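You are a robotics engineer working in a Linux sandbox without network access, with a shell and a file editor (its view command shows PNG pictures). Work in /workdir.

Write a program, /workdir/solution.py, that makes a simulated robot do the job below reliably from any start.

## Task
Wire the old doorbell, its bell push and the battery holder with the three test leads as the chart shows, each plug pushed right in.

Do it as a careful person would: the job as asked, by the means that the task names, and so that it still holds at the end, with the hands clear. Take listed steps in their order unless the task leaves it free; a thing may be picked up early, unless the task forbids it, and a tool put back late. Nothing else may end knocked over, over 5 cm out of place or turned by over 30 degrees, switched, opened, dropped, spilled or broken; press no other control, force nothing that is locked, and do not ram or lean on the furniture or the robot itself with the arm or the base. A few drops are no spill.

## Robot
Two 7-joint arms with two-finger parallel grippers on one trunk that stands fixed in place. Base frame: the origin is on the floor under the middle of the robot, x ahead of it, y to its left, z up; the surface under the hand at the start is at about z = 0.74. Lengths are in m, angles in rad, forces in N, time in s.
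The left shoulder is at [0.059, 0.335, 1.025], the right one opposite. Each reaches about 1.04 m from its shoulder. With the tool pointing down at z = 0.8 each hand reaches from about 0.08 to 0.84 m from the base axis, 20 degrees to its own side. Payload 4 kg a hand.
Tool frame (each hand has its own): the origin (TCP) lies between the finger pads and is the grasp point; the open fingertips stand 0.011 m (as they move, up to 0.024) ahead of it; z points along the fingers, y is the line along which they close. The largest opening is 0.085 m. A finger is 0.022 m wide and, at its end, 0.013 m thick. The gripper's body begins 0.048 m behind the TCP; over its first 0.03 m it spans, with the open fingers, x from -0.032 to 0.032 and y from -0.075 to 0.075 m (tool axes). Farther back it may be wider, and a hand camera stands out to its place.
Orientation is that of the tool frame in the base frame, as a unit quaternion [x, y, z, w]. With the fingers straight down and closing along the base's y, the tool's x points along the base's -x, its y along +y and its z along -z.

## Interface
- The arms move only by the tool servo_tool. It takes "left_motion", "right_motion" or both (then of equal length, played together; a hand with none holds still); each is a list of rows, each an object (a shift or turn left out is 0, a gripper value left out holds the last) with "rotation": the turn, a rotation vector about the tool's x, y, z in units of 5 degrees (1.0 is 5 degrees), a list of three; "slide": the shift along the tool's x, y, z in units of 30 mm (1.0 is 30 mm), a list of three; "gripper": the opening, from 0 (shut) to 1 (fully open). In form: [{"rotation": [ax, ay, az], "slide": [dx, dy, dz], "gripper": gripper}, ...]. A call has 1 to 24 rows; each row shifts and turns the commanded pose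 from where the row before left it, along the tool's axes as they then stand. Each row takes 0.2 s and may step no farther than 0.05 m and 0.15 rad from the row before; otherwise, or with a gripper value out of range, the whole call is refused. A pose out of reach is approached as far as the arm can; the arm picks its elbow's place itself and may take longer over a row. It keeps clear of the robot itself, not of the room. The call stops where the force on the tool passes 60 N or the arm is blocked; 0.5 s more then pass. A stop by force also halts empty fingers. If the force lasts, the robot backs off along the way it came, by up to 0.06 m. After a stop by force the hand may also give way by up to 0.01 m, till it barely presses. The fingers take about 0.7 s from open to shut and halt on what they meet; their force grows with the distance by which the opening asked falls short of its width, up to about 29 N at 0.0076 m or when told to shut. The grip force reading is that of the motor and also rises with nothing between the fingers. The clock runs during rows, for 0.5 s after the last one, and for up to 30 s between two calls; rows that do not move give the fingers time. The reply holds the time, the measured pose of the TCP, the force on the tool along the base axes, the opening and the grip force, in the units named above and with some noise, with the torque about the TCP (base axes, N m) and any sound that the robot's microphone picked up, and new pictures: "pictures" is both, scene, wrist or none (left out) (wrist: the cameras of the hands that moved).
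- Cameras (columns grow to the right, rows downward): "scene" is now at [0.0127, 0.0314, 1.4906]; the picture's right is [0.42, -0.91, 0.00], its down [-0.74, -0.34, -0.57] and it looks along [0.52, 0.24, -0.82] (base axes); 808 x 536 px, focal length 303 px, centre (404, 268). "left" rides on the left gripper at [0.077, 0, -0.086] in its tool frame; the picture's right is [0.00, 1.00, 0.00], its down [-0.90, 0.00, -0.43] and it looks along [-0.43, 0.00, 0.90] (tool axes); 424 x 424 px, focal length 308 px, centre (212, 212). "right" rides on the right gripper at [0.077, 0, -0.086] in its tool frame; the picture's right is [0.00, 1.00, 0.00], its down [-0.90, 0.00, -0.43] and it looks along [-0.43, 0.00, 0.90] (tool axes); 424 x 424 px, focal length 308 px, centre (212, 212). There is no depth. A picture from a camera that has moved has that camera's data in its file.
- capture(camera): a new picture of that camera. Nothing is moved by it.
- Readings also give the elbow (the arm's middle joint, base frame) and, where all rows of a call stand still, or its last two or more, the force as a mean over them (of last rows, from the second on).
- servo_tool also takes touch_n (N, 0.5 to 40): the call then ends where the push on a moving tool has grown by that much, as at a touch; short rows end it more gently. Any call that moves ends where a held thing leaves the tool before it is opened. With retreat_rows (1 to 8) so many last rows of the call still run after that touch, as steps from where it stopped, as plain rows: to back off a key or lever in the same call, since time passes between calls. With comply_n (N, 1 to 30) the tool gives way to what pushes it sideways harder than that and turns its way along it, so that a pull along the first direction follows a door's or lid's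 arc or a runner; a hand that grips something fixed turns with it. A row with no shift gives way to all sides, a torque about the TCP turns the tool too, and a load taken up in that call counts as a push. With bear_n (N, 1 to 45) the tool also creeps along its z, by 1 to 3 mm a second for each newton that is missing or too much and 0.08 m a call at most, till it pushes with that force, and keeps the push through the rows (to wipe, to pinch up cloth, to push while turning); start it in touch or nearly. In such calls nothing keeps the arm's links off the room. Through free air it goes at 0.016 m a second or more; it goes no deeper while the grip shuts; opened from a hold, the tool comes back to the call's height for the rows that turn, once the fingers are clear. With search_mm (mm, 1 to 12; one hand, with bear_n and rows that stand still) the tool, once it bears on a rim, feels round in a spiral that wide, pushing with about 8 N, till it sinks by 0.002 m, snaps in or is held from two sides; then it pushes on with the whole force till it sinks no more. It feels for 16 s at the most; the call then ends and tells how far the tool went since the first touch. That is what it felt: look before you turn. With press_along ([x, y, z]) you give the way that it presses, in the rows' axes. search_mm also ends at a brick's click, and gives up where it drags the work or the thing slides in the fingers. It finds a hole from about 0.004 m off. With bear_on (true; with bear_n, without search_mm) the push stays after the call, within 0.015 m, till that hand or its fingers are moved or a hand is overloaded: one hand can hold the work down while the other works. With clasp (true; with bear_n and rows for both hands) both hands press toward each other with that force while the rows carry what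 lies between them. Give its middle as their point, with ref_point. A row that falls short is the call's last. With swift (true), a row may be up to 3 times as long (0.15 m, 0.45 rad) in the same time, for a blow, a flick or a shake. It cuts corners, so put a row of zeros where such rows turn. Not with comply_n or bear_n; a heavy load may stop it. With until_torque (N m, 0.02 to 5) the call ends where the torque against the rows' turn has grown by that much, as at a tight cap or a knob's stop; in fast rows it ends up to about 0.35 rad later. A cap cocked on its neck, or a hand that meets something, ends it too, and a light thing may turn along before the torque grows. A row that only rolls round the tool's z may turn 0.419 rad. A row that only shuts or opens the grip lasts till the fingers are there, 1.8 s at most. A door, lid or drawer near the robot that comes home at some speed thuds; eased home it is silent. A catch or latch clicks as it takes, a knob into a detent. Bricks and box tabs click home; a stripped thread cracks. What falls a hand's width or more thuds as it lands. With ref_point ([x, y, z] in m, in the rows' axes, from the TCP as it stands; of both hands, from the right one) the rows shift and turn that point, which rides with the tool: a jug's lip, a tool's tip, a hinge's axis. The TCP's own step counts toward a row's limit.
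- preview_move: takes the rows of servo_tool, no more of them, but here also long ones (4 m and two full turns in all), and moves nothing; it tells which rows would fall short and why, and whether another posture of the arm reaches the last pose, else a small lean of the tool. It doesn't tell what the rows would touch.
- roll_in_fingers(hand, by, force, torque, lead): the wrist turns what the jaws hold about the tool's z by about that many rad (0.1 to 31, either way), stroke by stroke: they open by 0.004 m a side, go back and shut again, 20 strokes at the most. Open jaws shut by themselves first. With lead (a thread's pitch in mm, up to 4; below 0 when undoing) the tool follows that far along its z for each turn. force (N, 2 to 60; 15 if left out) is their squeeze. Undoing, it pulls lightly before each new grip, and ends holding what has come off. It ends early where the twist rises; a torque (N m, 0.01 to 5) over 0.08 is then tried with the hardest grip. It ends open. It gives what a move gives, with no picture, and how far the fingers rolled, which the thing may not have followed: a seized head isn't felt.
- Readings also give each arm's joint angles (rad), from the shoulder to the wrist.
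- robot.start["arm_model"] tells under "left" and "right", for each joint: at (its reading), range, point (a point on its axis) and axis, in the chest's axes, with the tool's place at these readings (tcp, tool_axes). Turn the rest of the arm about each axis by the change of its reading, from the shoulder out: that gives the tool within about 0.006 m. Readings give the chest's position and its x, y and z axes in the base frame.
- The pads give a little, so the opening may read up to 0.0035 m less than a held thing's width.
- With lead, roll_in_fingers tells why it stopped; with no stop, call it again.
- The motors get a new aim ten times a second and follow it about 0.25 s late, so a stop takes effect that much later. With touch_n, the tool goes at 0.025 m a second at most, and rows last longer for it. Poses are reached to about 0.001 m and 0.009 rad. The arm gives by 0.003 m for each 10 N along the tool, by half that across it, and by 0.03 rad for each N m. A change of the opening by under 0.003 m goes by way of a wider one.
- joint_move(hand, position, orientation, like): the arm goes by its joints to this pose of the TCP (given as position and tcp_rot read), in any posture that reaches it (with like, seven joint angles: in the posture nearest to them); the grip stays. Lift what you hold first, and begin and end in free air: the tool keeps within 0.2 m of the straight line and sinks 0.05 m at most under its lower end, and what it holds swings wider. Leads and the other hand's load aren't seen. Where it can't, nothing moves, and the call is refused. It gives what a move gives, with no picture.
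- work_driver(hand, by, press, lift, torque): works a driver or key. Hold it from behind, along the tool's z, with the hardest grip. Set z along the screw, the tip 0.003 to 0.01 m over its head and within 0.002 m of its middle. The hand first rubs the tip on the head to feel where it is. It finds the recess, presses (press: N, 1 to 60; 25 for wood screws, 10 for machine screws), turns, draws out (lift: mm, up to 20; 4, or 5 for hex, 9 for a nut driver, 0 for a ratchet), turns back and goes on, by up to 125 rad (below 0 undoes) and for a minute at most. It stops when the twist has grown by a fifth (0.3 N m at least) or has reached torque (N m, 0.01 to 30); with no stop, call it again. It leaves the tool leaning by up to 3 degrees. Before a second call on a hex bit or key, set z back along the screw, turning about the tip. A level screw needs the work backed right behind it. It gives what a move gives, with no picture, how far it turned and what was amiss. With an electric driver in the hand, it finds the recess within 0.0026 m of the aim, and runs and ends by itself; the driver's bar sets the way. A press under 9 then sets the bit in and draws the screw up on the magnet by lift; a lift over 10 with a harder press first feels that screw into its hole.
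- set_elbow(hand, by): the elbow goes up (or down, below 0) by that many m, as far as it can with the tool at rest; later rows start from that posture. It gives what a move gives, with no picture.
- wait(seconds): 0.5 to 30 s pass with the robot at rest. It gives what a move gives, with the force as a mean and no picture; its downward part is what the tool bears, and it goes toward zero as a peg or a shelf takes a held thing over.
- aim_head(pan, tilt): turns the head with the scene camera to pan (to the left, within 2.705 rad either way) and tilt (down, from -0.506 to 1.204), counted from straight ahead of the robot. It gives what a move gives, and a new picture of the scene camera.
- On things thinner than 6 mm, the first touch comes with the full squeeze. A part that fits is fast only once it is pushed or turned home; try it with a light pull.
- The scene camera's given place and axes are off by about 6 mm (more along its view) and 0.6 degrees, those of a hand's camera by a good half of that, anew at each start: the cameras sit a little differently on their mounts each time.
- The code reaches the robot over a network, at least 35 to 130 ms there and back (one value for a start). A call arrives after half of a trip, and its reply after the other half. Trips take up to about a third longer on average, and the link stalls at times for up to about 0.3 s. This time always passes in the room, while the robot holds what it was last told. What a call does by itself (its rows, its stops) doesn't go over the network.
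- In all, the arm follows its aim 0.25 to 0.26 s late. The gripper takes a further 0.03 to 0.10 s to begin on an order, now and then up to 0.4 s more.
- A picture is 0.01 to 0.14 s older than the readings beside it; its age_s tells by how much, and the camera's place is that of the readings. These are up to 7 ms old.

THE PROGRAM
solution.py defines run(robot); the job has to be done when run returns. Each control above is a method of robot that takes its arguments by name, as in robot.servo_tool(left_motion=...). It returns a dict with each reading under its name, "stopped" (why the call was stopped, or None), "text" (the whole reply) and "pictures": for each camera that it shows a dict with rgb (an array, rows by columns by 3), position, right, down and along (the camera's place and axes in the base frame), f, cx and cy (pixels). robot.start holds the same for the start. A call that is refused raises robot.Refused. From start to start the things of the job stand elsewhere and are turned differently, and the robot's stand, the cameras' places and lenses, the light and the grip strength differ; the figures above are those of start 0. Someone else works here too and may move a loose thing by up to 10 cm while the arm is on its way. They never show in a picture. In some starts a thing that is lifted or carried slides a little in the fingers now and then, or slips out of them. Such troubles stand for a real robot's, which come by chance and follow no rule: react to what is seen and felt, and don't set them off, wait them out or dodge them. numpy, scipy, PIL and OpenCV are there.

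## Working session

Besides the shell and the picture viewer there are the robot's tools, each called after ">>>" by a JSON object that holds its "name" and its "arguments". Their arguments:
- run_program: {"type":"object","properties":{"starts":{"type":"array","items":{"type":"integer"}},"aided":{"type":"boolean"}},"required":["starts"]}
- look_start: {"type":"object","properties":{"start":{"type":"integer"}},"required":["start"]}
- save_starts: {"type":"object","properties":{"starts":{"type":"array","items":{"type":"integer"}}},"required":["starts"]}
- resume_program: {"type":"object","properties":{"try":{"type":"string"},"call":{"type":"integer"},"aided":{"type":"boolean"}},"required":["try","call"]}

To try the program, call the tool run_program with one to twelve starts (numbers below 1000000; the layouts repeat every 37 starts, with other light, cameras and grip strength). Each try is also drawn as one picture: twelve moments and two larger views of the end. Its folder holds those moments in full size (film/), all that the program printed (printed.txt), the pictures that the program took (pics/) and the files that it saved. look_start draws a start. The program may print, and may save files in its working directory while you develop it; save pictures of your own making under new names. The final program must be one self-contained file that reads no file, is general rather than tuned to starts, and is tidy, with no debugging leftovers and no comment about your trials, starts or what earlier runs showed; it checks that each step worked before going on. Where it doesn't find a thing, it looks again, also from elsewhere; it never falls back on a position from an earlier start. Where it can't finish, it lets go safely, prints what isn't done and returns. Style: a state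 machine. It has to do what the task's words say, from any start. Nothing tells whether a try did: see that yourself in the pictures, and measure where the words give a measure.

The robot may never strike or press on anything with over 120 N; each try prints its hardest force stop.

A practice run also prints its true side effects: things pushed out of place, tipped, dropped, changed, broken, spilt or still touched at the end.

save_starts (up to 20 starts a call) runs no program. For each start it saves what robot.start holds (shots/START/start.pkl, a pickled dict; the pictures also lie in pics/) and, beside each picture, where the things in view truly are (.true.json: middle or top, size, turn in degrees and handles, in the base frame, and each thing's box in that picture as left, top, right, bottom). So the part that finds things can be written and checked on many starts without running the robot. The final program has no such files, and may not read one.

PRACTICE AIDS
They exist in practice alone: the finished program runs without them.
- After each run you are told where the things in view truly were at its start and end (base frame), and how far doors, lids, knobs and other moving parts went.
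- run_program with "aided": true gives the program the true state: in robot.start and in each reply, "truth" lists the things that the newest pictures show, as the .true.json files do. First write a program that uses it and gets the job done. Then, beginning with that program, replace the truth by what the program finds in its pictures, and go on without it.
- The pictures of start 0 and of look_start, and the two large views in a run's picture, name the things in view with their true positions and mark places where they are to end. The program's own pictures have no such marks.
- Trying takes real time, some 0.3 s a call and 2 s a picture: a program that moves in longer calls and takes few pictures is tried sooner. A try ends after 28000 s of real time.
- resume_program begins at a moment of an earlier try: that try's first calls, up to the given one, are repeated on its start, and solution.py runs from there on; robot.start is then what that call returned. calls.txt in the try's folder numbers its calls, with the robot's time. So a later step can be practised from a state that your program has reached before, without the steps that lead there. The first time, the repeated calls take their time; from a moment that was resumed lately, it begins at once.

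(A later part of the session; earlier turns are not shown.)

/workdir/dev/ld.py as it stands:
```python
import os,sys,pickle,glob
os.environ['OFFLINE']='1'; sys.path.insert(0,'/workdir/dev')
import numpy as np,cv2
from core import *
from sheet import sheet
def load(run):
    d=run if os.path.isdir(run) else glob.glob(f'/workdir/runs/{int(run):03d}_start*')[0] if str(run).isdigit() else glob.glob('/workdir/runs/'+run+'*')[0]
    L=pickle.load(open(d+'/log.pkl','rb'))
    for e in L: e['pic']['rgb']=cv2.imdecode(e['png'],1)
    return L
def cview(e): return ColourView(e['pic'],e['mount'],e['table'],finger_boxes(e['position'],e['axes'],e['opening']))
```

View /workdir/runs/015_start19/film.png

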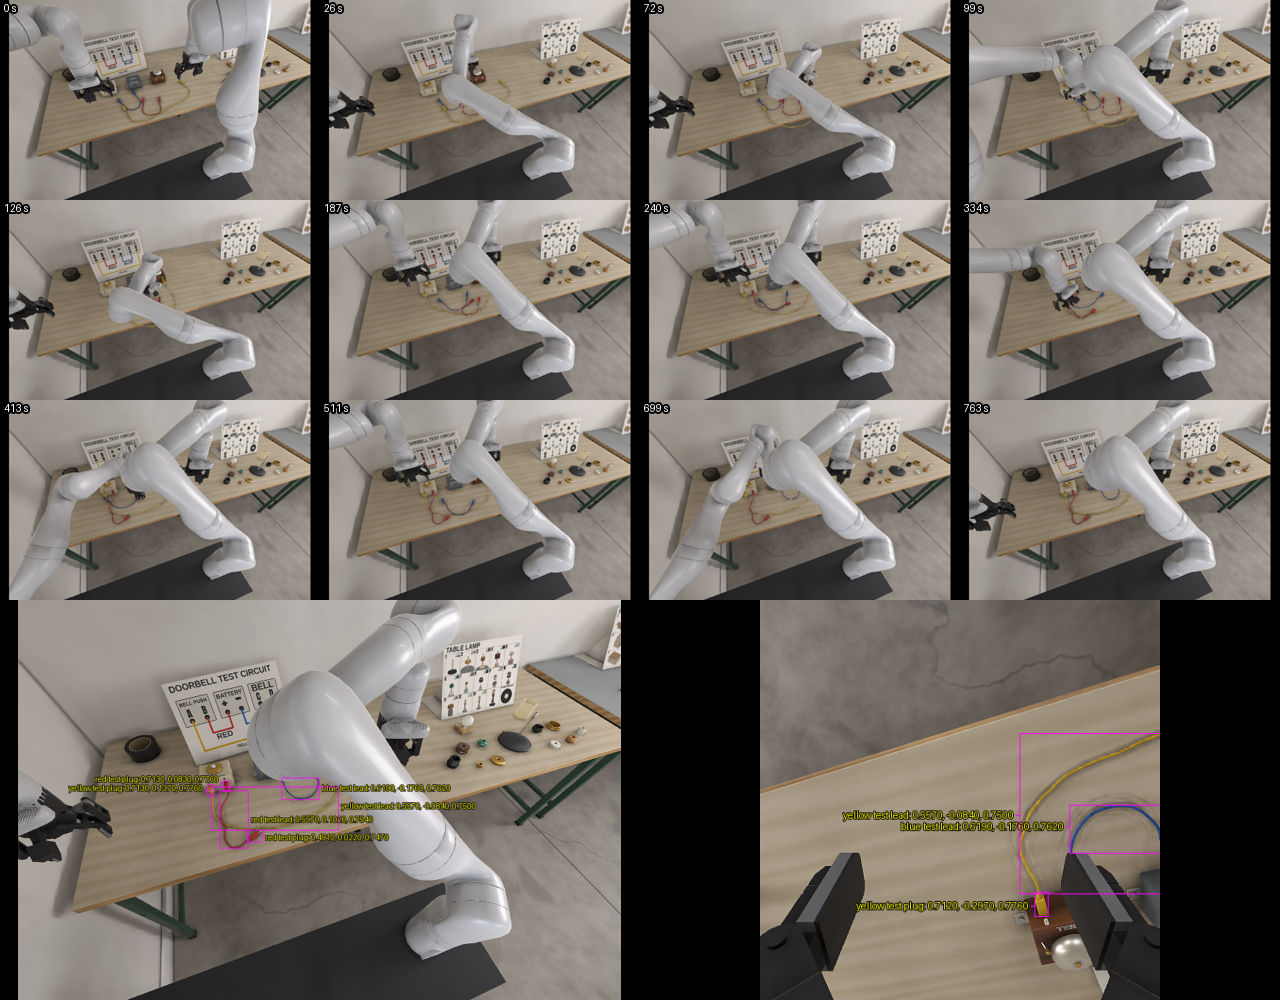

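```bash
cd /workdir && grep -v -E "attempt|aligned|entered|pushed" runs/015_start19/log.txt | cut -c1-260 | head -90; cat dev/show.py
```

```text
[21 30s p10] calibration [[0.7202 0.137 0.7762] [0.7211 -0.2971 0.7758]] [776.2 776.4 775.8 776.3 775.5 775.8] 20 0.1971
[24 34s p12] survey [<y 0.6763 -0.4392 0.7470 y13 p0 m0.87> <y 0.5697 0.0337 0.7470 y16 p0 m0.85> <r 0.5664 -0.2189 0.7470 y-14 p-0 m0.90> <r 0.5931 -0.1052 0.7470 y-15 p-0 m0.89> <b 0.6854 -0.0580 0.7470 y19 p0 m0.89> <b 0.6451 0.0553 0.7470 y19 p0 m0.88>]
[24 34s p12] options [[1.14 5 6] [1.39 0 9] [2.3 1 11] [2.3 4 6] [6.3 2 10] [6.3 3 10]]
[24 34s p12] errand <y 0.6763 -0.4392 0.7470 y13 p0 m0.87> 5 right 14 -0.001 None
[28 46s p14] look <y 0.6754 -0.4394 0.7470 y13 p0 m0.88> hindrance 0 -0.001 0 False
[33 56s p14] gripped -0.1725 0.0142
[34 67s p14] carried True [-0.6 -0.6 -0.5] 0.0142
[35 67s p15] sight [0.1 -1.7] 0.9311
[46 84s p16] seat 5 0.3013 0.8771
[50 88s p18] survey [<y 0.5699 0.0338 0.7470 y14 p0 m0.85> <r 0.5932 -0.1053 0.7470 y-15 p-0 m0.89> <r 0.5663 -0.2190 0.7470 y-13 p-0 m0.89> <b 0.6854 -0.0581 0.7470 y19 p0 m0.89> <b 0.6451 0.0551 0.7470 y19 p0 m0.87>]
[50 88s p18] options [[1.39 0 9] [2.3 1 11] [2.3 4 6] [6.3 2 10] [6.3 3 10]]
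[50 88s p18] errand <y 0.5699 0.0338 0.7470 y14 p0 m0.85> 0 left 14 -0.001 None
[54 96s p20] look <y 0.5701 0.0337 0.7470 y14 p0 m0.88> hindrance 170 0.0015 0.004 True
[58 101s p22] survey [<y 0.5701 0.0339 0.7470 y14 p0 m0.85> <r 0.5932 -0.1052 0.7470 y-15 p-0 m0.90> <r 0.5664 -0.2188 0.7470 y-13 p-0 m0.89> <b 0.6853 -0.0580 0.7470 y19 p0 m0.89> <b 0.6451 0.0551 0.7470 y19 p0 m0.88>]
[58 101s p22] options [[2.3 1 11] [2.3 4 6] [3.59 0 9] [6.3 2 10] [6.3 3 10]]
[58 101s p22] errand <b 0.6853 -0.0580 0.7470 y19 p0 m0.89> 4 right 14 -0.001 <b 0.6307 -0.1481 0.7470 y19 p0 m0.00>
[62 110s p24] look <b 0.6854 -0.0581 0.7470 y19 p0 m0.90> hindrance 0 -0.001 0 False
[67 119s p24] gripped -0.1884 0.0138
[68 125s p24] carried True [-0.2 0.2 -0.5] 0.0138
[70 128s p24]   ! stopped in row 7 (right hand): the force on the tool changed by as much as was asked; the  None
[75 134s p26] survey [<y 0.5700 0.0337 0.7470 y13 p0 m0.86> <r 0.5663 -0.2188 0.7470 y-13 p-0 m0.90> <r 0.5663 -0.1656 0.7470 y-50 p-0 m0.89> <b 0.6346 -0.1471 0.7470 y-9 p-0 m0.90> <b 0.6446 0.0502 0.7470 y33 p0 m0.88>]
[75 134s p26] options [[1.89 0 9] [2.3 1 11] [2.3 4 6] [6.3 2 10] [6.3 3 10]]
[75 134s p26] errand <y 0.5700 0.0337 0.7470 y13 p0 m0.86> 0 left 14 -0.001 None
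[79 144s p28] look <y 0.5700 0.0339 0.7470 y14 p0 m0.88> hindrance 5.863 -0.013 0 True
[84 154s p28] gripped -1.035 0.0143
[85 166s p28] carried True [1.0 0.4 0.1] 0.0143
[86 166s p29] sight [-0.3251 0.0815] 0.9158
[94 179s p30] seat 0 -0.4278 0.8866
[98 183s p32] survey [<r 0.5698 -0.1636 0.7470 y-60 p-0 m0.90> <r 0.5677 -0.2167 0.7470 y-26 p-0 m0.90> <b 0.6407 -0.1485 0.7470 y-16 p-0 m0.90> <b 0.6445 0.0508 0.7470 y29 p0 m0.88>]
[98 183s p32] options [[2 1 10] [2.3 4 6] [6 2 10] [6.3 3 10]]
[98 183s p32] errand <r 0.5698 -0.1636 0.7470 y-60 p-0 m0.90> 1 left 20 -0.001 None
[102 192s p34] look <r 0.5694 -0.1637 0.7470 y-61 p-0 m0.90> hindrance 0 -0.001 0 False
[107 201s p34] gripped -0.3147 0.0141
[108 215s p34] carried True [0.2 -1.0 0.1] 0.0141
[109 215s p35] sight [1.6 1.5] 0.9268
[119 231s p36] seat 1 0.1811 0.9109
[123 235s p38] survey [<r 0.5552 -0.1291 0.7470 y-82 p-0 m0.85> <b 0.6450 -0.1492 0.7470 y-19 p-0 m0.90> <b 0.6449 0.0506 0.7470 y27 p0 m0.88>]
[123 235s p38] options [[0 2 11] [2.3 4 6] [6.3 3 10]]
[130 254s p40]   ! stopped in row 9 (left hand): the force on the tool changed by as much as was asked; the c None
[131 255s p40] tug <r 0.5552 -0.1291 0.7470 y-82 p-0 m0.85> left [0.5561 0.0034 0.7651] 49.07 [0.6061 0.09 0.7681] -0.9872 0.0036
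[137 265s p42] survey [<r 0.5703 -0.0284 0.7470 y-63 p-0 m0.89> <b 0.6450 -0.1107 0.7470 y-55 p-0 m0.88> <b 0.6883 0.1463 0.7470 y25 p0 m0.62>]
[137 265s p42] options [[0 2 11] [2 4 6] [6 3 8]]
[137 265s p42] errand <r 0.5703 -0.0284 0.7470 y-63 p-0 m0.89> 2 left 14 -0.001 <r 0.5505 -0.0584 0.7470 y-20 p-0 m0.00>
[141 275s p44] look <r 0.5699 -0.0285 0.7470 y-63 p-0 m0.88> hindrance 369.3 -0.016 0.004 False
[145 281s p46] survey [<r 0.5702 -0.0287 0.7470 y-63 p-0 m0.88> <b 0.6449 -0.1109 0.7470 y-55 p-0 m0.88> <b 0.6881 0.1459 0.7470 y25 p0 m0.63>]
[145 281s p46] options [[1.7 2 11] [2 4 6] [6 3 8]]
[145 281s p46] errand <r 0.5702 -0.0287 0.7470 y-63 p-0 m0.88> 2 left 14 -0.001 <r 0.5505 -0.0587 0.7470 y-20 p-0 m0.00>
[149 290s p48] look <r 0.5701 -0.0286 0.7470 y-63 p-0 m0.90> hindrance 891.1 -0.016 0.004 False
[154 300s p48] gripped -0.1289 0.014
[155 303s p48] carried True [0.2 0.0 -0.5] 0.014
[162 311s p50] survey [<r 0.5322 -0.0625 0.7470 y-70 p-0 m0.90> <b 0.6447 -0.1109 0.7470 y-55 p-0 m0.88> <b 0.6879 0.1457 0.7470 y24 p0 m0.61>]
[162 311s p50] options [[0 2 11] [2 4 6] [6 3 8]]
[170 327s p52]   ! stopped in row 9 (left hand): the force on the tool changed by as much as was asked; the c None
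[171 328s p52] tug <r 0.5322 -0.0625 0.7470 y-70 p-0 m0.90> left [0.5346 0.0563 0.7643] 38.81 [0.5146 0.091 0.7673] 3.013 0.0035
[177 336s p54] survey [<r 0.5283 -0.0199 0.7470 y-60 p-0 m0.88> <b 0.6450 -0.1108 0.7470 y-55 p-0 m0.88> <b 0.6883 0.1458 0.7470 y25 p0 m0.61>]
[177 336s p54] options [[0 2 11] [2 4 6] [6 3 8]]
[184 352s p56]   ! stopped in row 9 (left hand): the force on the tool changed by as much as was asked; the c None
[185 353s p56] tug <r 0.5283 -0.0199 0.7470 y-60 p-0 m0.88> left [0.5088 0.0182 0.7643] 112.7 [0.4552 -0.0268 0.7673] 3.713 0.0034
[191 364s p58] survey [<r 0.5014 -0.0322 0.7470 y-60 p-0 m0.86> <b 0.6449 -0.1107 0.7470 y-55 p-0 m0.88> <b 0.6881 0.1460 0.7470 y24 p0 m0.62>]
[191 364s p58] options [[0 2 11] [2 4 6] [6 3 8]]
[200 382s p60] tug <r 0.5014 -0.0322 0.7470 y-60 p-0 m0.86> left [0.4797 0.0293 0.7659] 78.89 [0.449 0.055 0.7689] 0.7128 0.0028
[206 390s p62] survey [<r 0.4874 0.0287 0.7470 y-65 p-0 m0.89> <b 0.6450 -0.1107 0.7470 y-55 p-0 m0.89> <b 0.6883 0.1460 0.7470 y25 p0 m0.63>]
[206 390s p62] options [[0 2 11] [2 4 6] [6 3 8]]
[216 414s p64] tug <b 0.6450 -0.1107 0.7470 y-55 p-0 m0.89> left [0.6239 -0.0735 0.7643] 119.2 [0.5703 -0.1185 0.7673] 1.213 0.003
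[222 425s p66] survey [<r 0.4872 0.0289 0.7470 y-65 p-0 m0.89> <b 0.5951 -0.1536 0.7470 y-55 p-0 m0.89> <b 0.6735 0.1041 0.7470 y33 p0 m0.88>]
[222 425s p66] options [[0 2 11] [2 4 6] [6 3 9]]
[222 425s p66] errand <b 0.5951 -0.1536 0.7470 y-55 p-0 m0.89> 4 left 20 -0.001 <b 0.6307 -0.1535 0.7470 y-20 p-0 m0.00>
[226 435s p68] look <b 0.5951 -0.1534 0.7470 y-56 p-0 m0.90> hindrance 0 -0.001 0 False
[231 444s p68] gripped 0.737 0.0139
[232 447s p68] carried True [-0.4 0.2 -0.6] 0.0139
[239 455s p70] survey [<r 0.4873 0.0284 0.7470 y-65 p-0 m0.89> <b 0.6299 -0.1538 0.7470 y-25 p-0 m0.89> <b 0.6584 0.0660 0.7470 y29 p0 m0.87>]
[239 455s p70] options [[0 2 11] [2 4 6] [6 3 9]]
[239 455s p70] errand <b 0.6299 -0.1538 0.7470 y-25 p-0 m0.89> 4 left 26 -0.001 <b 0.5907 -0.1539 0.7470 y-20 p-0 m0.00>
[243 465s p72] look <b 0.6296 -0.1536 0.7470 y-25 p-0 m0.90> hindrance 0 -0.001 0 False
[247 473s p72] gripped -1.019 0.0142
[248 476s p72] carried True [0.4 -0.1 -0.4] 0.0142
[255 484s p74] survey [<r 0.4869 0.0285 0.7470 y-65 p-0 m0.89> <b 0.5917 -0.1529 0.7470 y-27 p-0 m0.90> <b 0.6473 0.0458 0.7470 y18 p0 m0.88>]
[255 484s p74] options [[0 2 11] [2 4 6] [6 3 10]]
[264 503s p76] tug <b 0.5917 -0.1529 0.7470 y-27 p-0 m0.90> left [0.5558 -0.1298 0.7643] -37.81 [0.5183 -0.1435 0.7673] 0.3128 0.0032
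[270 511s p78] survey [<r 0.4872 0.0286 0.7470 y-65 p-0 m0.89> <b 0.5546 -0.1687 0.7470 y-36 p-0 m0.89> <b 0.6352 0.0311 0.7470 y14 p0 m0.87>]
[270 511s p78] options [[0 2 11] [2 4 6] [6 3 10]]
[277 528s p80]   ! stopped in row 9 (left hand): the force on the tool changed by as much as was asked; the c None
[278 530s p80] tug <b 0.5546 -0.1687 0.7470 y-36 p-0 m0.89> left [0.4889 -0.107 0.7643] 117.9 [0.4489 -0.107 0.7673] 2.213 0.0034
[284 539s p82] survey [<r 0.4869 0.0284 0.7470 y-65 p-0 m0.89> <b 0.5180 -0.1686 0.7470 y-34 p-0 m0.90> <b 0.6005 0.0029 0.7470 y2 p0 m0.87>]
[284 539s p82] options [[0 2 11] [2 4 6] [6 3 10]]
[292 555s p84] tug <b 0.5180 -0.1686 0.7470 y-34 p-0 m0.90> left [0.4661 -0.127 0.7643] -37.75 [0.4461 -0.0923 0.7673] 0.2128 0.0035
[298 563s p86] survey [<r 0.4874 0.0293 0.7470 y-64 p-0 m0.89> <b 0.5090 -0.1314 0.7470 y-26 p-0 m0.90> <b 0.5995 -0.0216 0.7470 y-12 p-0 m0.88>]
[298 563s p86] options [[0 2 11] [2 4 6] [6 3 10]]
[298 563s p86] errand <b 0.5090 -0.1314 0.7470 y-26 p-0 m0.90> 4 right 14 -0.001 None
[302 573s p88] look <b 0.5089 -0.1306 0.7470 y-26 p-0 m0.89> hindrance 64.49 0.0015 0.004 False
from ld import *
L=load(sys.argv[1]); idx=[int(a) for a in sys.argv[2].split(',')]
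s=float(sys.argv[3]) if len(sys.argv)>3 else 1.0
cols=int(sys.argv[4]) if len(sys.argv)>4 else 3
sheet([L[i-1]['pic']['rgb'] for i in idx],'/workdir/view/a.png',cols,s,[f"p{i} {L[i-1]['state']}" for i in idx])
```

```bash
cd /workdir/dev && python3 show.py 015_start19 11,12,31,32,37,38,41,42,53,54,61,62 0.85 4
```

```text
(no output)
```

View /workdir/view/a.png

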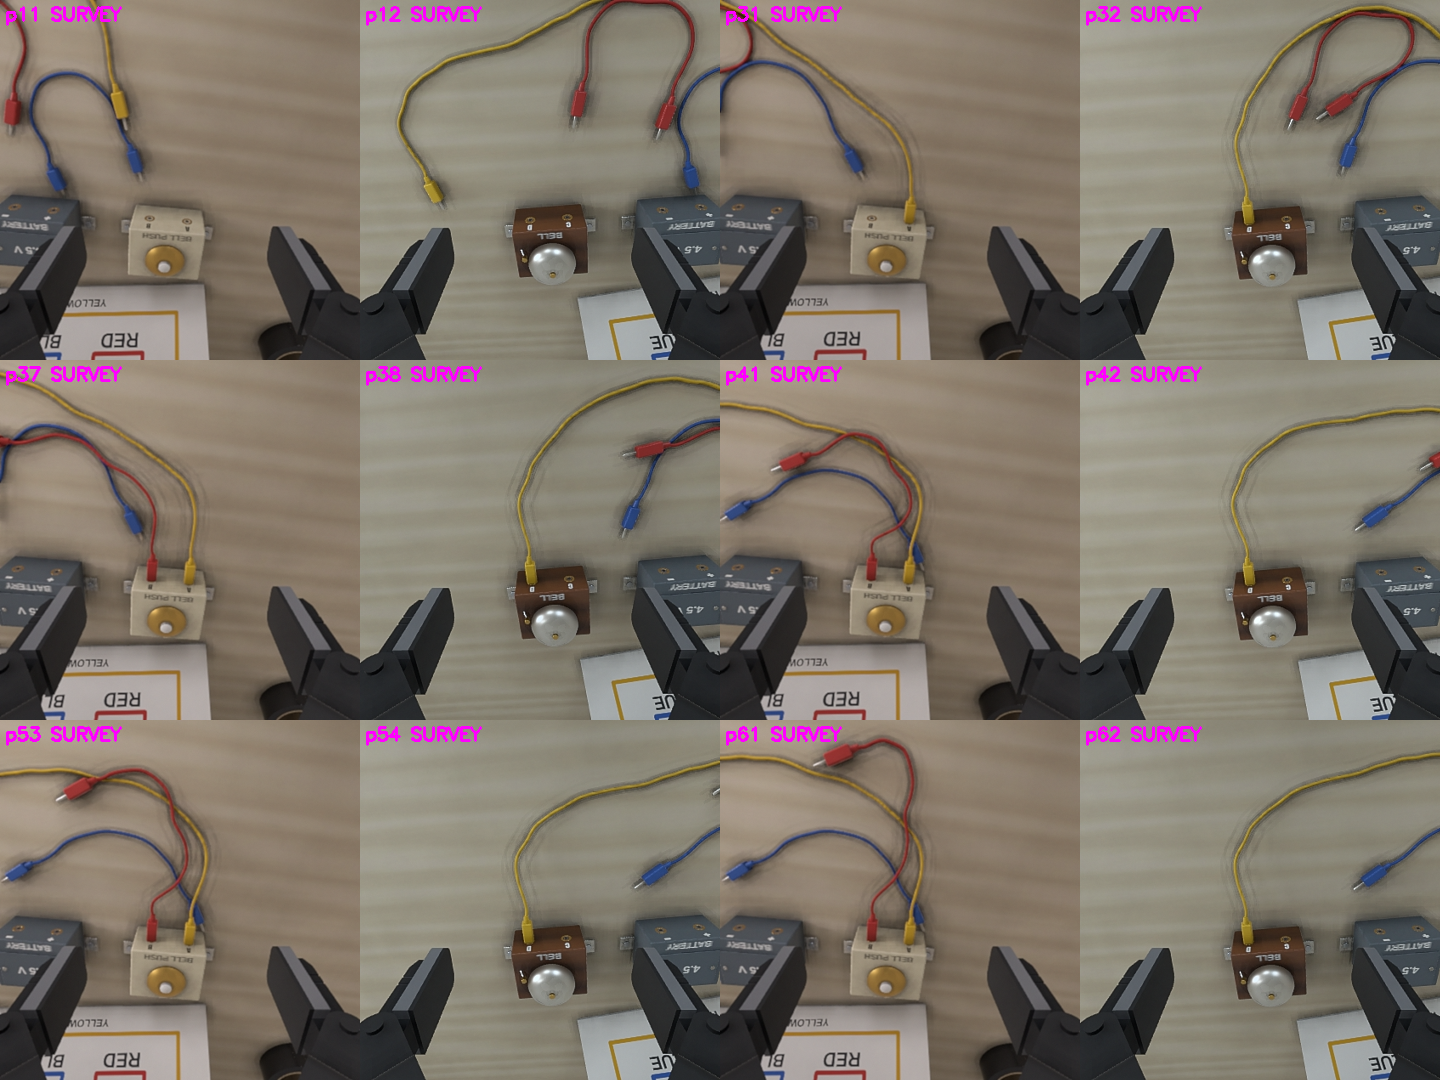

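```bash
cd /workdir && ls runs/015_start19 runs/015_start19/film; sed -n 150,175p runs/015_start19/calls.txt | cut -c1-250; cat runs/015_start19/printed.txt
```

```text
runs/015_start19:
calls.txt
film
film.png
log.pkl
log.txt
pics
printed.txt
solution.py

runs/015_start19/film:
00_0s.png
01_26s.png
02_72s.png
03_99s.png
04_126s.png
05_187s.png
06_240s.png
07_334s.png
08_413s.png
09_511s.png
10_699s.png
11_763s.png
150 241.9 s preview_move
151 242.0 s preview_move
152 242.1 s preview_move
153 242.2 s preview_move
154 242.3 s preview_move
155 242.4 s preview_move
156 244.2 s servo_tool
157 244.3 s capture
158 244.5 s capture
159 245.2 s preview_move
160 247.1 s servo_tool
161 249.1 s servo_tool
162 250.9 s servo_tool
163 253.6 s servo_tool
164 254.8 s servo_tool
165 259.6 s servo_tool
166 260.8 s servo_tool
167 262.6 s servo_tool
168 264.8 s servo_tool
169 264.9 s capture
170 265.0 s capture
171 268.8 s preview_move
172 268.9 s preview_move
173 269.0 s preview_move
174 269.1 s preview_move
175 269.2 s preview_move
Not plugged in: battery +
```

```bash
cd /workdir && python3 - <<'E'
import pickle,numpy as np
np.set_printoptions(suppress=True,precision=3,linewidth=200)
s=pickle.load(open('shots/19/start.pkl','rb'))
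for k,v in s.items():
    if k not in('pictures','text','arm_model'): print(k,v)
for h,m in s['arm_model'].items():
    print(h)
    for k,v in m.items(): print('  ',k,np.array(v).round(3).tolist())
E
```

```text
stopped None
clock 0.0
left_position [0.4485, 0.1007, 1.0334]
left_tcp_rot [0.0, 1.0, 0.0, 0.0]
left_ft_force [0.5, -0.9, -0.7]
left_wrist_torque [0.0, 0.0, -0.01]
left_opening 0.0853
left_gripper_force 0.1
left_joint angles [0.232, 0.393, -0.442, 1.449, 0.169, 1.337, 2.457]
left_elbow [0.214, 0.2994, 1.4152]
right_position [0.4848, -0.3471, 1.0034]
right_tcp_rot [0.0, 1.0, 0.0, 0.001]
right_ft_force [0.1, -0.6, 0.2]
right_wrist_torque [-0.01, -0.03, 0.03]
right_opening 0.0851
right_gripper_force 0.0
right_joint angles [0.703, 0.466, 1.115, 1.644, -0.433, 1.304, -2.655]
right_elbow [0.2135, -0.2113, 1.3974]
chest position [-0.0001, 0.0, 1.0247]
chest axes [[1.0, -0.0002, 0.0], [0.0002, 1.0, 0.0], [0.0, 0.0, 1.0]]
head pan, tilt [-0.323, 0.911]
left
   at [0.233, 0.393, -0.442, 1.449, 0.169, 1.337, 2.458]
   range [[-3.054, 3.054], [-2.199, 2.199], [-3.054, 3.054], [0.035, 2.531], [-3.054, 3.054], [-2.042, 2.042], [-3.054, 3.054]]
   point [[0.06, 0.33, -0.128], [0.061, 0.335, 0.0], [0.141, 0.323, 0.194], [0.216, 0.299, 0.39], [0.369, 0.166, 0.343], [0.449, 0.101, 0.318], [0.449, 0.101, 0.151]]
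   axis [[0.0, 0.0, -1.0], [0.231, 0.973, 0.0], [0.372, -0.088, 0.924], [0.593, 0.788, -0.164], [0.754, -0.615, -0.231], [0.632, 0.775, 0.0], [0.0, 0.0, -1.0]]Traceback (most recent call last):
  File "<stdin>", line 8, in <module>
numpy._core._exceptions._UFuncOutputCastingError: Cannot cast ufunc 'multiply' output from dtype('float64') to dtype('bool') with casting rule 'same_kind'
```

```bash
cd /workdir && python3 - <<'E'
import pickle,numpy as np,glob
np.set_printoptions(suppress=True,precision=2,linewidth=200)
for i in range(37):
    try: s=pickle.load(open(f'shots/{i}/start.pkl','rb'))
    except Exception as e: continue
    print(i,np.array(s['left_position']),np.array(s['left_joint angles']),np.array(s['right_position']),np.array(s['right_joint angles']))
s=pickle.load(open('shots/0/start.pkl','rb'))
print(s['arm_model'])
E
```

```text
0 [0.51 0.2  1.03] [-0.23  0.52 -0.84  1.4   0.38  1.39  2.52] [ 0.51 -0.2   1.04] [-0.24  0.51 -0.86  1.37  0.38  1.43  2.53]
1 [0.51 0.19 1.04] [-0.16  0.5  -0.76  1.36  0.34  1.42  2.55] [ 0.44 -0.14  1.08] [-0.02  0.34 -0.7   1.41  0.22  1.47  2.47]
2 [0.43 0.17 1.07] [-0.09  0.28 -0.66  1.52  0.17  1.4   2.56] [ 0.5  -0.21  1.02] [-0.29  0.55 -0.93  1.44  0.44  1.37  2.48]
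3 [0.49 0.24 1.05] [-0.1   0.34 -0.42  1.47  0.14  1.36  2.81] [ 0.41 -0.2   1.09] [-0.46  0.32 -1.11  1.51  0.28  1.48  2.49]
4 [0.54 0.06 1.11] [ 0.39  0.62 -0.27  0.82  0.16  1.72  2.55] [ 0.51 -0.37  1.04] [ 0.52  0.43  0.93  1.49 -0.35  1.4  -2.71]
5 [0.42 0.19 1.1 ] [-0.51  0.42 -1.31  1.48  0.41  1.54  2.35] [ 0.44 -0.15  1.1 ] [ 0.06  0.3  -0.56  1.36  0.16  1.52  2.54]
6 [0.41 0.2  1.11] [-0.59  0.46 -1.45  1.48  0.45  1.6   2.32] [ 0.5  -0.21  1.06] [-0.29  0.49 -0.9   1.36  0.38  1.46  2.55]
7 [0.48 0.26 1.09] [-0.54  0.47 -1.14  1.39  0.42  1.55  2.58] [ 0.45 -0.1   1.06] [ 0.27  0.38 -0.4   1.38  0.15  1.41  2.48]
8 [0.5  0.22 1.01] [-0.15  0.42 -0.57  1.51  0.23  1.28  2.69] [ 0.43 -0.15  1.07] [-0.02  0.32 -0.65  1.48  0.19  1.41  2.5 ]
9 [0.52 0.17 1.01] [-0.11  0.55 -0.74  1.39  0.37  1.34  2.5 ] [ 0.5  -0.21  1.02] [-0.26  0.5  -0.82  1.46  0.36  1.34  2.56]
10 [0.47 0.27 1.  ] [-0.16  0.32 -0.4   1.64  0.13  1.21  2.88] [ 0.43 -0.17  1.06] [-0.15  0.32 -0.77  1.54  0.22  1.37  2.5 ]
11 [0.37 0.04 1.03] [ 0.66  0.3  -0.11  1.56  0.03  1.27  2.37] [ 0.46 -0.29  1.07] [-0.77  0.58 -1.46  1.51  0.57  1.56  2.47]
12 [0.49 0.24 1.05] [-0.1   0.34 -0.42  1.46  0.14  1.38  2.81] [ 0.42 -0.18  1.09] [-0.35  0.33 -1.02  1.48  0.28  1.49  2.48]
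13 [0.52 0.17 1.01] [-0.16  0.58 -0.85  1.39  0.44  1.36  2.44] [ 0.47 -0.27  1.04] [-0.62  0.57 -1.27  1.54  0.55  1.44  2.46]
14 [0.54 0.05 1.07] [ 0.37  0.65 -0.37  0.89  0.22  1.64  2.48] [ 0.41 -0.36  1.09] [ 1.95 -0.63  1.31  1.65  0.61  1.66  2.5 ]
15 [0.45 0.11 1.07] [ 0.23  0.36 -0.43  1.36  0.15  1.45  2.49] [ 0.46 -0.29  1.02] [-0.74  0.6  -1.37  1.64  0.6   1.4   2.44]
16 [0.45 0.09 1.03] [ 0.24  0.41 -0.47  1.43  0.18  1.34  2.43] [ 0.41 -0.36  1.1 ] [ 1.97 -0.62  1.31  1.61  0.6   1.69  2.51]
17 [0.45 0.08 1.09] [ 0.34  0.38 -0.35  1.25  0.13  1.53  2.48] [ 0.45 -0.31  1.05] [-0.85  0.64 -1.55  1.58  0.64  1.55  2.42]
18 [0.54 0.02 1.09] [ 0.46  0.69 -0.29  0.73  0.19  1.74  2.49] [ 0.43 -0.34  1.09] [ 2.1  -0.68  1.33  1.61  0.67  1.69  2.4 ]
19 [0.45 0.1  1.03] [ 0.23  0.39 -0.44  1.45  0.17  1.34  2.46] [ 0.48 -0.35  1.  ] [ 0.7   0.47  1.11  1.64 -0.43  1.3  -2.65]
20 [0.43 0.16 1.06] [-0.03  0.31 -0.63  1.5   0.18  1.39  2.52] [ 0.42 -0.19  1.11] [-0.39  0.3  -1.03  1.45  0.26  1.53  2.51]
21 [0.48 0.26 1.08] [-0.14  0.29 -0.41  1.44  0.12  1.43  2.88] [ 0.49 -0.23  1.05] [-0.4   0.52 -1.05  1.41  0.45  1.46  2.51]
22 [0.45 0.1  1.09] [ 0.24  0.37 -0.44  1.31  0.15  1.49  2.47] [ 0.49 -0.32  1.  ] [-0.73  0.68 -1.35  1.58  0.67  1.43  2.47]
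23 [0.46 0.06 1.11] [ 0.18  0.5  -0.76  1.13  0.34  1.64  2.29] [ 0.45 -0.3   1.06] [-0.8   0.62 -1.51  1.56  0.62  1.54  2.43]
24 [0.44 0.14 1.05] [ 0.04  0.33 -0.58  1.5   0.18  1.37  2.51] [ 0.52 -0.26  1.03] [-0.52  0.67 -1.21  1.41  0.62  1.49  2.47]
25 [0.48 0.26 1.08] [-0.09  0.29 -0.36  1.41  0.1   1.45  2.87] [ 0.5  -0.21  1.03] [-0.36  0.58 -1.08  1.42  0.51  1.45  2.43]
26 [0.5  0.21 1.04] [-0.08  0.41 -0.52  1.41  0.2   1.38  2.7 ] [ 0.48 -0.25  1.04] [-0.55  0.58 -1.23  1.5   0.55  1.45  2.44]
27 [0.45 0.08 1.1 ] [ 0.39  0.39 -0.29  1.21  0.11  1.55  2.48] [ 0.47 -0.27  1.05] [-0.65  0.57 -1.31  1.52  0.55  1.48  2.46]
28 [0.44 0.14 1.08] [ 0.1   0.32 -0.52  1.42  0.15  1.44  2.52] [ 0.42 -0.18  1.06] [-0.22  0.29 -0.81  1.55  0.21  1.38  2.53]
29 [0.43 0.15 1.11] [ 0.    0.3  -0.63  1.36  0.17  1.53  2.53] [ 0.43 -0.16  1.11] [-0.    0.27 -0.59  1.37  0.15  1.54  2.57]
30 [0.51 0.19 1.03] [-0.2   0.52 -0.82  1.39  0.38  1.4   2.52] [ 0.46 -0.29  1.07] [-0.75  0.58 -1.44  1.51  0.58  1.55  2.46]
31 [0.47 0.27 1.03] [-0.37  0.36 -0.73  1.55  0.25  1.32  2.75] [ 0.44 -0.12  1.1 ] [ 0.12  0.34 -0.55  1.31  0.18  1.54  2.48]
32 [0.42 0.19 1.07] [ 0.01  0.2  -0.43  1.57  0.08  1.39  2.69] [ 0.52 -0.17  1.02] [-0.1   0.54 -0.73  1.38  0.36  1.36  2.52]
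33 [0.47 0.28 1.04] [-0.42  0.35 -0.76  1.57  0.25  1.32  2.77] [ 0.44 -0.12  1.06] [ 0.05  0.39 -0.67  1.41  0.24  1.43  2.42]
34 [0.51 0.17 1.02] [-0.04  0.5  -0.61  1.37  0.28  1.36  2.58] [ 0.43 -0.16  1.07] [-0.14  0.32 -0.78  1.49  0.23  1.42  2.49]
35 [0.45 0.11 1.05] [ 0.16  0.38 -0.53  1.42  0.19  1.39  2.45] [ 0.42 -0.18  1.1 ] [-0.34  0.31 -1.    1.45  0.26  1.52  2.49]
36 [0.52 0.17 1.01] [-0.16  0.59 -0.85  1.39  0.44  1.36  2.44] [ 0.48 -0.25  1.07] [-0.52  0.51 -1.16  1.41  0.47  1.51  2.52]
{'left': {'at': [-0.2248, 0.51714, -0.83985, 1.40324, 0.38362, 1.38928, 2.52392], 'range': [[-3.05433, 3.05433], [-2.19911, 2.19911], [-3.05433, 3.05433], [0.03491, 2.53073], [-3.05433, 3.05433], [-2.04204, 2.04204], [-3.05433, 3.05433]], 'point': [[0.06, 0.33, -0.1284], [0.0588, 0.3352, 0.0], [0.1588, 0.3646, 0.1829], [0.2571, 0.3828, 0.3681], [0.4212, 0.259, 0.3328], [0.506, 0.1985, 0.3137], [0.5059, 0.1983, 0.1462]], 'axis': [[0.0, 0.0, -1.0], [-0.2229, 0.9748, 0.0], [0.482, 0.1102, 0.8692], [0.482, 0.7951, -0.3681], [0.8018, -0.5697, -0.1805], [0.5792, 0.8152, 0.0], [0.0, 0.0, -1.0]], 'slides': [False, False, False, False, False, False, False], 'tcp': [0.5059, 0.1983, 0.0042], 'tool_axes': [[-1.0, 0.0, 0.0], [0.0, 1.0, 0.0], [0.0, 0.0, -1.0]]}, 'right': {'at': [-0.2351, 0.51173, -0.86167, 1.37096, 0.38485, 1.43082, 2.52671], 'range': [[-3.05433, 3.05433], [-2.19911, 2.19911], [-3.05433, 3.05433], [0.03491, 2.53073], [-3.05433, 3.05433], [-2.04204, 2.04204], [-3.05433, 3.05433]], 'point': [[0.06, -0.33, -0.1284], [0.0588, -0.3352, 0.0], [0.1575, -0.3654, 0.1834], [0.2545, -0.3844, 0.3692], [0.42, -0.2603, 0.3425], [0.5055, -0.1997, 0.3278], [0.5055, -0.1995, 0.1603]], 'axis': [[0.0, 0.0, 1.0], [0.2329, 0.9725, 0.0], [-0.4762, 0.114, -0.8719], [-0.4919, 0.7873, 0.3716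], [-0.8089, -0.5712, 0.1395], [-0.5768, 0.8169, -0.0001], [-0.0001, 0.0, 1.0]], 'slides': [False, False, False, False, False, False, False], 'tcp': [0.5055, -0.1995, 0.0183], 'tool_axes': [[-1.0, 0.0001, -0.0001], [0.0001, 1.0, 0.0], [0.0001, 0.0, -1.0]]}}
```

```bash
cd /workdir && for s in 0 2 5 7 36; do echo "== $s"; grep -B4 -A7 " slid " runs/015_start$s/log.txt | grep -v -E "attempt|options|survey|errand" | cut -c1-170; done; cat dev/t_hold.py
```

```text
== 0
[158 293s p48] look <r 0.5017 0.0983 0.7460 y-31 p-0 m0.90> hindrance 0 -0.001 0 False
[162 301s p48] gripped 0.3645 0.014
[163 307s p48] carried True [0.9 -0.1 0.0] 0.0145
[164 307s p49] sight [-3.0 -10.3] 0.9136
[164 307s p49] slid [5.6 -3.0 -4.2]
[167 311s p49]   ! stopped in row 10 (right hand): the force on the tool changed by as much as was asked; the None
[176 323s p53] look <r 0.5434 0.0956 0.7460 y-13 p-0 m0.90> hindrance 0 -0.001 0 False
== 2
[54 95s p20] look <y 0.4878 0.3016 0.7466 y6 p0 m0.85> hindrance 0 -0.001 0 False
[58 103s p20] gripped -0.02184 0.0139
[59 108s p20] carried True [0.5 0.3 0.5] 0.0139
[60 108s p21] sight [2.7 1.0] 0.9104
[60 108s p21] slid [0.2 -1.4 -1.1]
[66 115s p21] aligned [-3.8 -0.6 0.4]
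[67 117s p21]   ! stopped in row 10 (left hand): the force on the tool changed by as much as was asked; the  None
[67 117s p21] entered [-0.2 -1.0 -0.8] [-1.4 0.1 -0.1]
[69 119s p22] sight [-1.2 -1.6] 0.9282
[70 121s p22] aligned [-3.7 0.4 1.7]
[71 124s p22] entered [10.4 -0.7 1.5] [-4.4 -2.4 2.6]
[72 127s p22] pushed [16.9 -0.8 1.7] [-13.5 -0.0 4.5] 1
== 5
[153 285s p46]   ! stopped in row 8 (right hand): the force on the tool changed by as much as was asked; the  None
[154 286s p46] gripped -0.2654 0.0139
[155 294s p46] carried True [-0.6 0.2 0.2] 0.0139
[156 294s p47] sight [-0.5 -3.4] 0.9187
[156 294s p47] slid [1.7 -0.8 -2.0]
[157 296s p47] aligned [-5.1 -0.1 -0.2]
[158 299s p47]   ! stopped in row 10 (right hand): the force on the tool changed by as much as was asked; the None
[158 299s p47] entered [-0.0159 -0.0683 -0.194] [0.0 0.3 -1.1]
[160 300s p48] sight [0.1092 -0.0681] 0.9224
[162 303s p48] aligned [-4.3 0.0 2.0]
[163 306s p48] entered [9.6 1.1 1.2] [-3.6 0.5 -0.3]
[164 309s p48] pushed [16.2 1.1 1.0] [-18.6 -4.1 4.8] 1
== 7
[94 174s p32] look <b 0.4627 0.1822 0.7457 y69 p0 m0.89> hindrance 0 -0.001 0 False
[98 183s p32] gripped 1.694 0.014
[99 190s p32] carried True [0.3 0.1 0.3] 0.014
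[100 190s p33] sight [3.4 1.6] 0.9252
[100 190s p33] slid [0.0 -1.7 -1.3]
[102 194s p33] aligned [-5.4 -0.1 0.2]
[103 196s p33]   ! stopped in row 9 (left hand): the force on the tool changed by as much as was asked; the c None
[103 196s p33] entered [-1.4 -1.0 -0.9] [-0.4 -0.6 -0.4]
[105 197s p34] sight [-0.2025 -0.4716] 0.9148
[108 201s p34] aligned [-3.9 -0.4 1.9]
[109 205s p34]   ! stopped in row 14 (left hand): the force on the tool changed by as much as was asked; the  None
[109 205s p34] entered [4.9 0.5 1.6] [0.0 0.1 -0.3]
[111 206s p35] sight [-4.1 -5.5] 0.9255
[111 206s p35] slid [2.2 0.3 -0.8]
[114 211s p35]   ! stopped in row 9 (left hand): the force on the tool changed by as much as was asked; the c None
[123 224s p39] look <b 0.4958 0.0925 0.7457 y17 p0 m0.90> hindrance 1020 -0.013 0.004 False
== 36
[50 89s p20] look <y 0.5835 -0.1492 0.7468 y-9 p-0 m0.88> hindrance 0 -0.001 0 False
[55 97s p20] gripped 0.3192 0.0142
[56 106s p20] carried True [0.2 0.4 1.1] 0.0142
[57 106s p21] sight [2.7 1.3] 0.9345
[57 106s p21] slid [-0.0 -1.4 -1.0]
[58 107s p21] aligned [-4.2 -0.2 -0.0]
[59 111s p21] entered [10.4 -0.8 1.5] [-4.8 -1.6 4.6]
[60 114s p21] pushed [17.0 -0.7 0.4] [-16.8 -1.7 6.4] 1
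[64 119s p22] seat 5 -0.637 0.8596
--
[132 243s p42] look <b 0.5820 -0.0710 0.7468 y-33 p-0 m0.84> hindrance 5.863 0.0015 0 False
[136 251s p42] gripped -0.5276 0.014
[137 267s p42] carried True [0.2 -1.1 0.1] 0.0143
[138 267s p43] sight [-5.9 -10.5] 0.9174
[138 267s p43] slid [4.8 -1.2 -2.5]
[141 271s p43]   ! stopped in row 8 (right hand): the force on the tool changed by as much as was asked; the  None
[150 282s p47] look <b 0.5931 -0.1958 0.7468 y2 p0 m0.90> hindrance 0 -0.001 0 False
from ld import *
from types import SimpleNamespace as NS
def over(view,plug,s=5,r=55,line=True):
    c=np.round(view.project(plug.along(0))).astype(int)
    u,v=np.meshgrid(np.arange(-r*s,r*s)/s+c[0],np.arange(-r*s,r*s)/s+c[1])
    f=lambda a:cv2.remap(a,u.astype(np.float32),v.astype(np.float32),cv2.INTER_CUBIC)
    im=np.clip((f(view.rgb)/255.)**0.6*255,0,255).astype(np.uint8)
    m=np.clip(np.stack([f(np.float32(view.masks[plug.colour])),f(np.float32(view.masks[plug.colour])),1-f(np.float32(view.trusted(plug.colour)))],-1)*255,0,255).astype(np.uint8)
    d=plug.distance_in(view,np.stack([u.ravel(),v.ravel()],1)).reshape(u.shape)
    im[np.abs(d)<0.12]=(0,255,0); m[np.abs(d)<0.12]=(255,0,0)
    t=(view.project(plug.along(TIP_AHEAD))-c+r)*s; cv2.circle(im,tuple(np.round(t).astype(int)),3,(0,255,255),1)
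    return im if line is True else np.hstack([im[:,r*s//2:-r*s//2],m[:,r*s//2:-r*s//2]])
def tool(e): return NS(position=e['position'],axes=e['axes'])
if __name__=='__main__':
    ims=[];lab=[]
    for run,idx in zip(sys.argv[1::2],sys.argv[2::2]):
      L=load(run)
      for i in map(int,idx.split(',')):
        e=L[i-1]; v=cview(e); p=Hold(*e['hold']).plug(tool(e))
        ims.append(over(v,p,4,48,False)); lab.append(f'p{i}')
    sheet(ims,'../view/a.png',4,1,lab)
```

```bash
cd /workdir/dev && python3 t_hold.py 015_start0 49,41 015_start36 43,21 015_start5 47 015_start7 33,35 015_start2 21
```

```text
Traceback (most recent call last):
  File "/workdir/dev/t_hold.py", line 19, in <module>
    e=L[i-1]; v=cview(e); p=Hold(*e['hold']).plug(tool(e))
                            ~~~~^^^^^^^^^^^^
TypeError: core.Hold() argument after * must be an iterable, not NoneType
```

View /workdir/view/a.png

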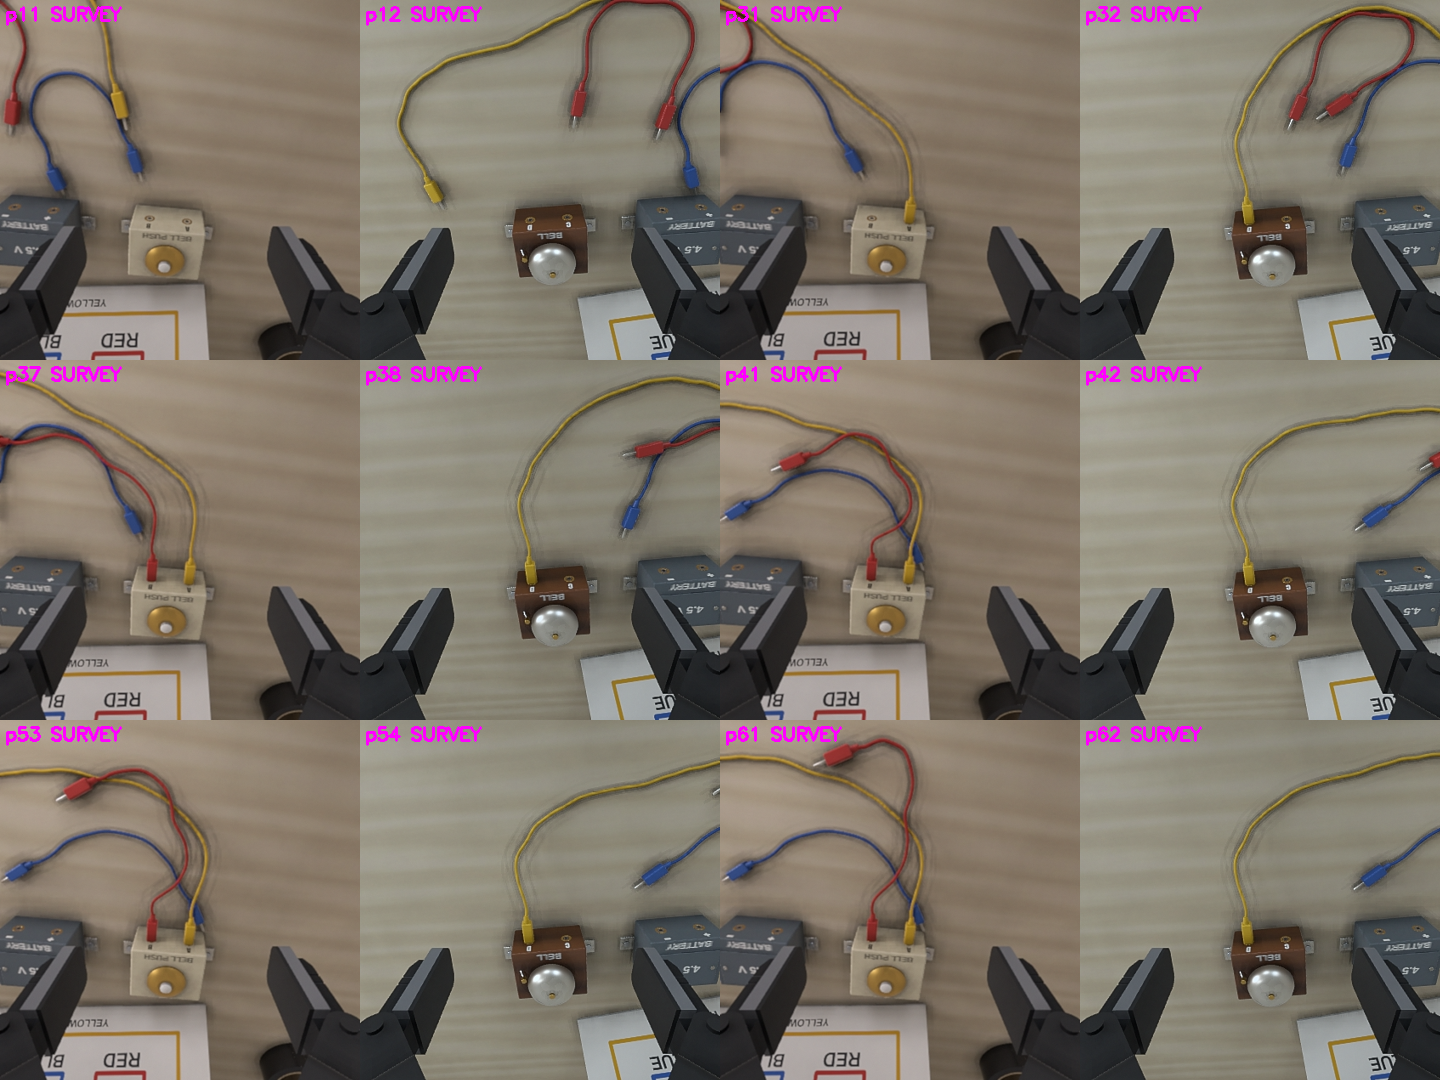

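```bash
cd /workdir/dev && python3 t_hold.py 015_start0 49,43 015_start36 43,21 015_start5 47 015_start7 33,35 015_start2 21
```

```text
(no output)
```

View /workdir/view/a.png

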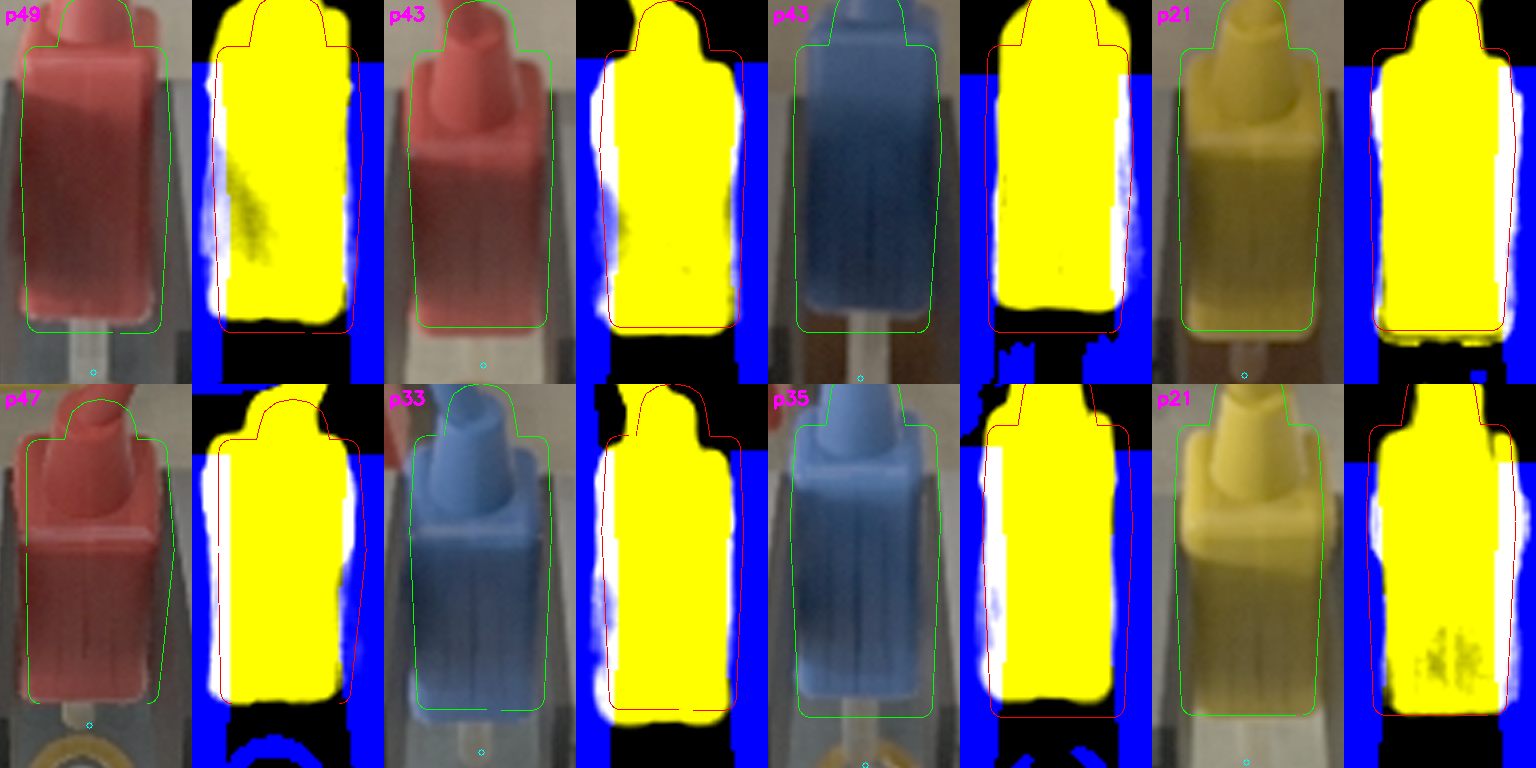

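```bash
cd /workdir && grep -h " sight " runs/015_*/log.txt | sed 's/.*sight \[//; s/\]//' | python3 -c "
import sys,numpy as np
a=np.array([l.split() for l in sys.stdin],float)
print(len(a)); print(np.sort(np.abs(a[:,:2]).max(1)).round(1)[-25:]); print(np.median(a,0))"; grep -c "look failed" runs/01[45]_*/log.txt | grep -v ":0"; grep -E "survey|tug|!" runs/015_start27/log.txt | cut -c1-200 | tail -14; cd dev; python3 show.py 015_start27 35,36,37,38,39,40,43,44,53,54,55,56 0.8 4
```

```text
78
[ 1.7  1.8  1.8  1.8  1.8  1.9  1.9  1.9  2.   2.   2.1  2.1  2.1  2.1
  2.2  2.2  2.5  2.6  2.7  2.7  3.4  3.4  5.5 10.3 10.5]
[0.85635 0.      0.92715]
[125 231s p40]   attempt tug 4 2
[132 244s p42]   ! stopped in row 5 (left hand): the force on the tool changed by as much as was asked; the c None
[133 245s p42] tug <b 0.5713 0.0523 0.7471 y34 p0 m0.87> left [0.507 0.008 0.7644] 24.56 [0.4304 0.0723 0.7674] 32.48 0
[138 250s p44] survey [<b 0.5010 0.1540 0.7471 y38 p0 m0.87> <b 0.5713 0.0520 0.7471 y34 p0 m0.85>]
[138 250s p44]   attempt tug 4 3
[144 256s p48] survey [<b 0.5009 0.1542 0.7471 y38 p0 m0.86> <b 0.5713 0.0522 0.7471 y34 p0 m0.85>]
[144 256s p48]   attempt tug 4 4
[150 263s p52] survey [<b 0.5005 0.1539 0.7471 y37 p0 m0.87> <b 0.5708 0.0519 0.7471 y34 p0 m0.86>]
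[150 263s p52]   attempt tug 4 5
[150 263s p52]   attempt tug 3 1
[158 279s p54] tug <b 0.5005 0.1539 0.7471 y37 p0 m0.87> left [0.4184 0.067 0.7644] 97.37 [0.3784 0.067 0.7674] -0.1187 0.0034
[164 288s p56] survey [<b 0.4611 0.1511 0.7471 y31 p0 m0.88> <b 0.5276 0.0329 0.7471 y23 p0 m0.88>]
[172 302s p58]   ! stopped in row 7 (right hand): the force on the tool changed by as much as was asked; the  None
[188 343s p62] survey [<b 0.4686 -0.0292 0.7471 y29 p0 m0.89>]
```

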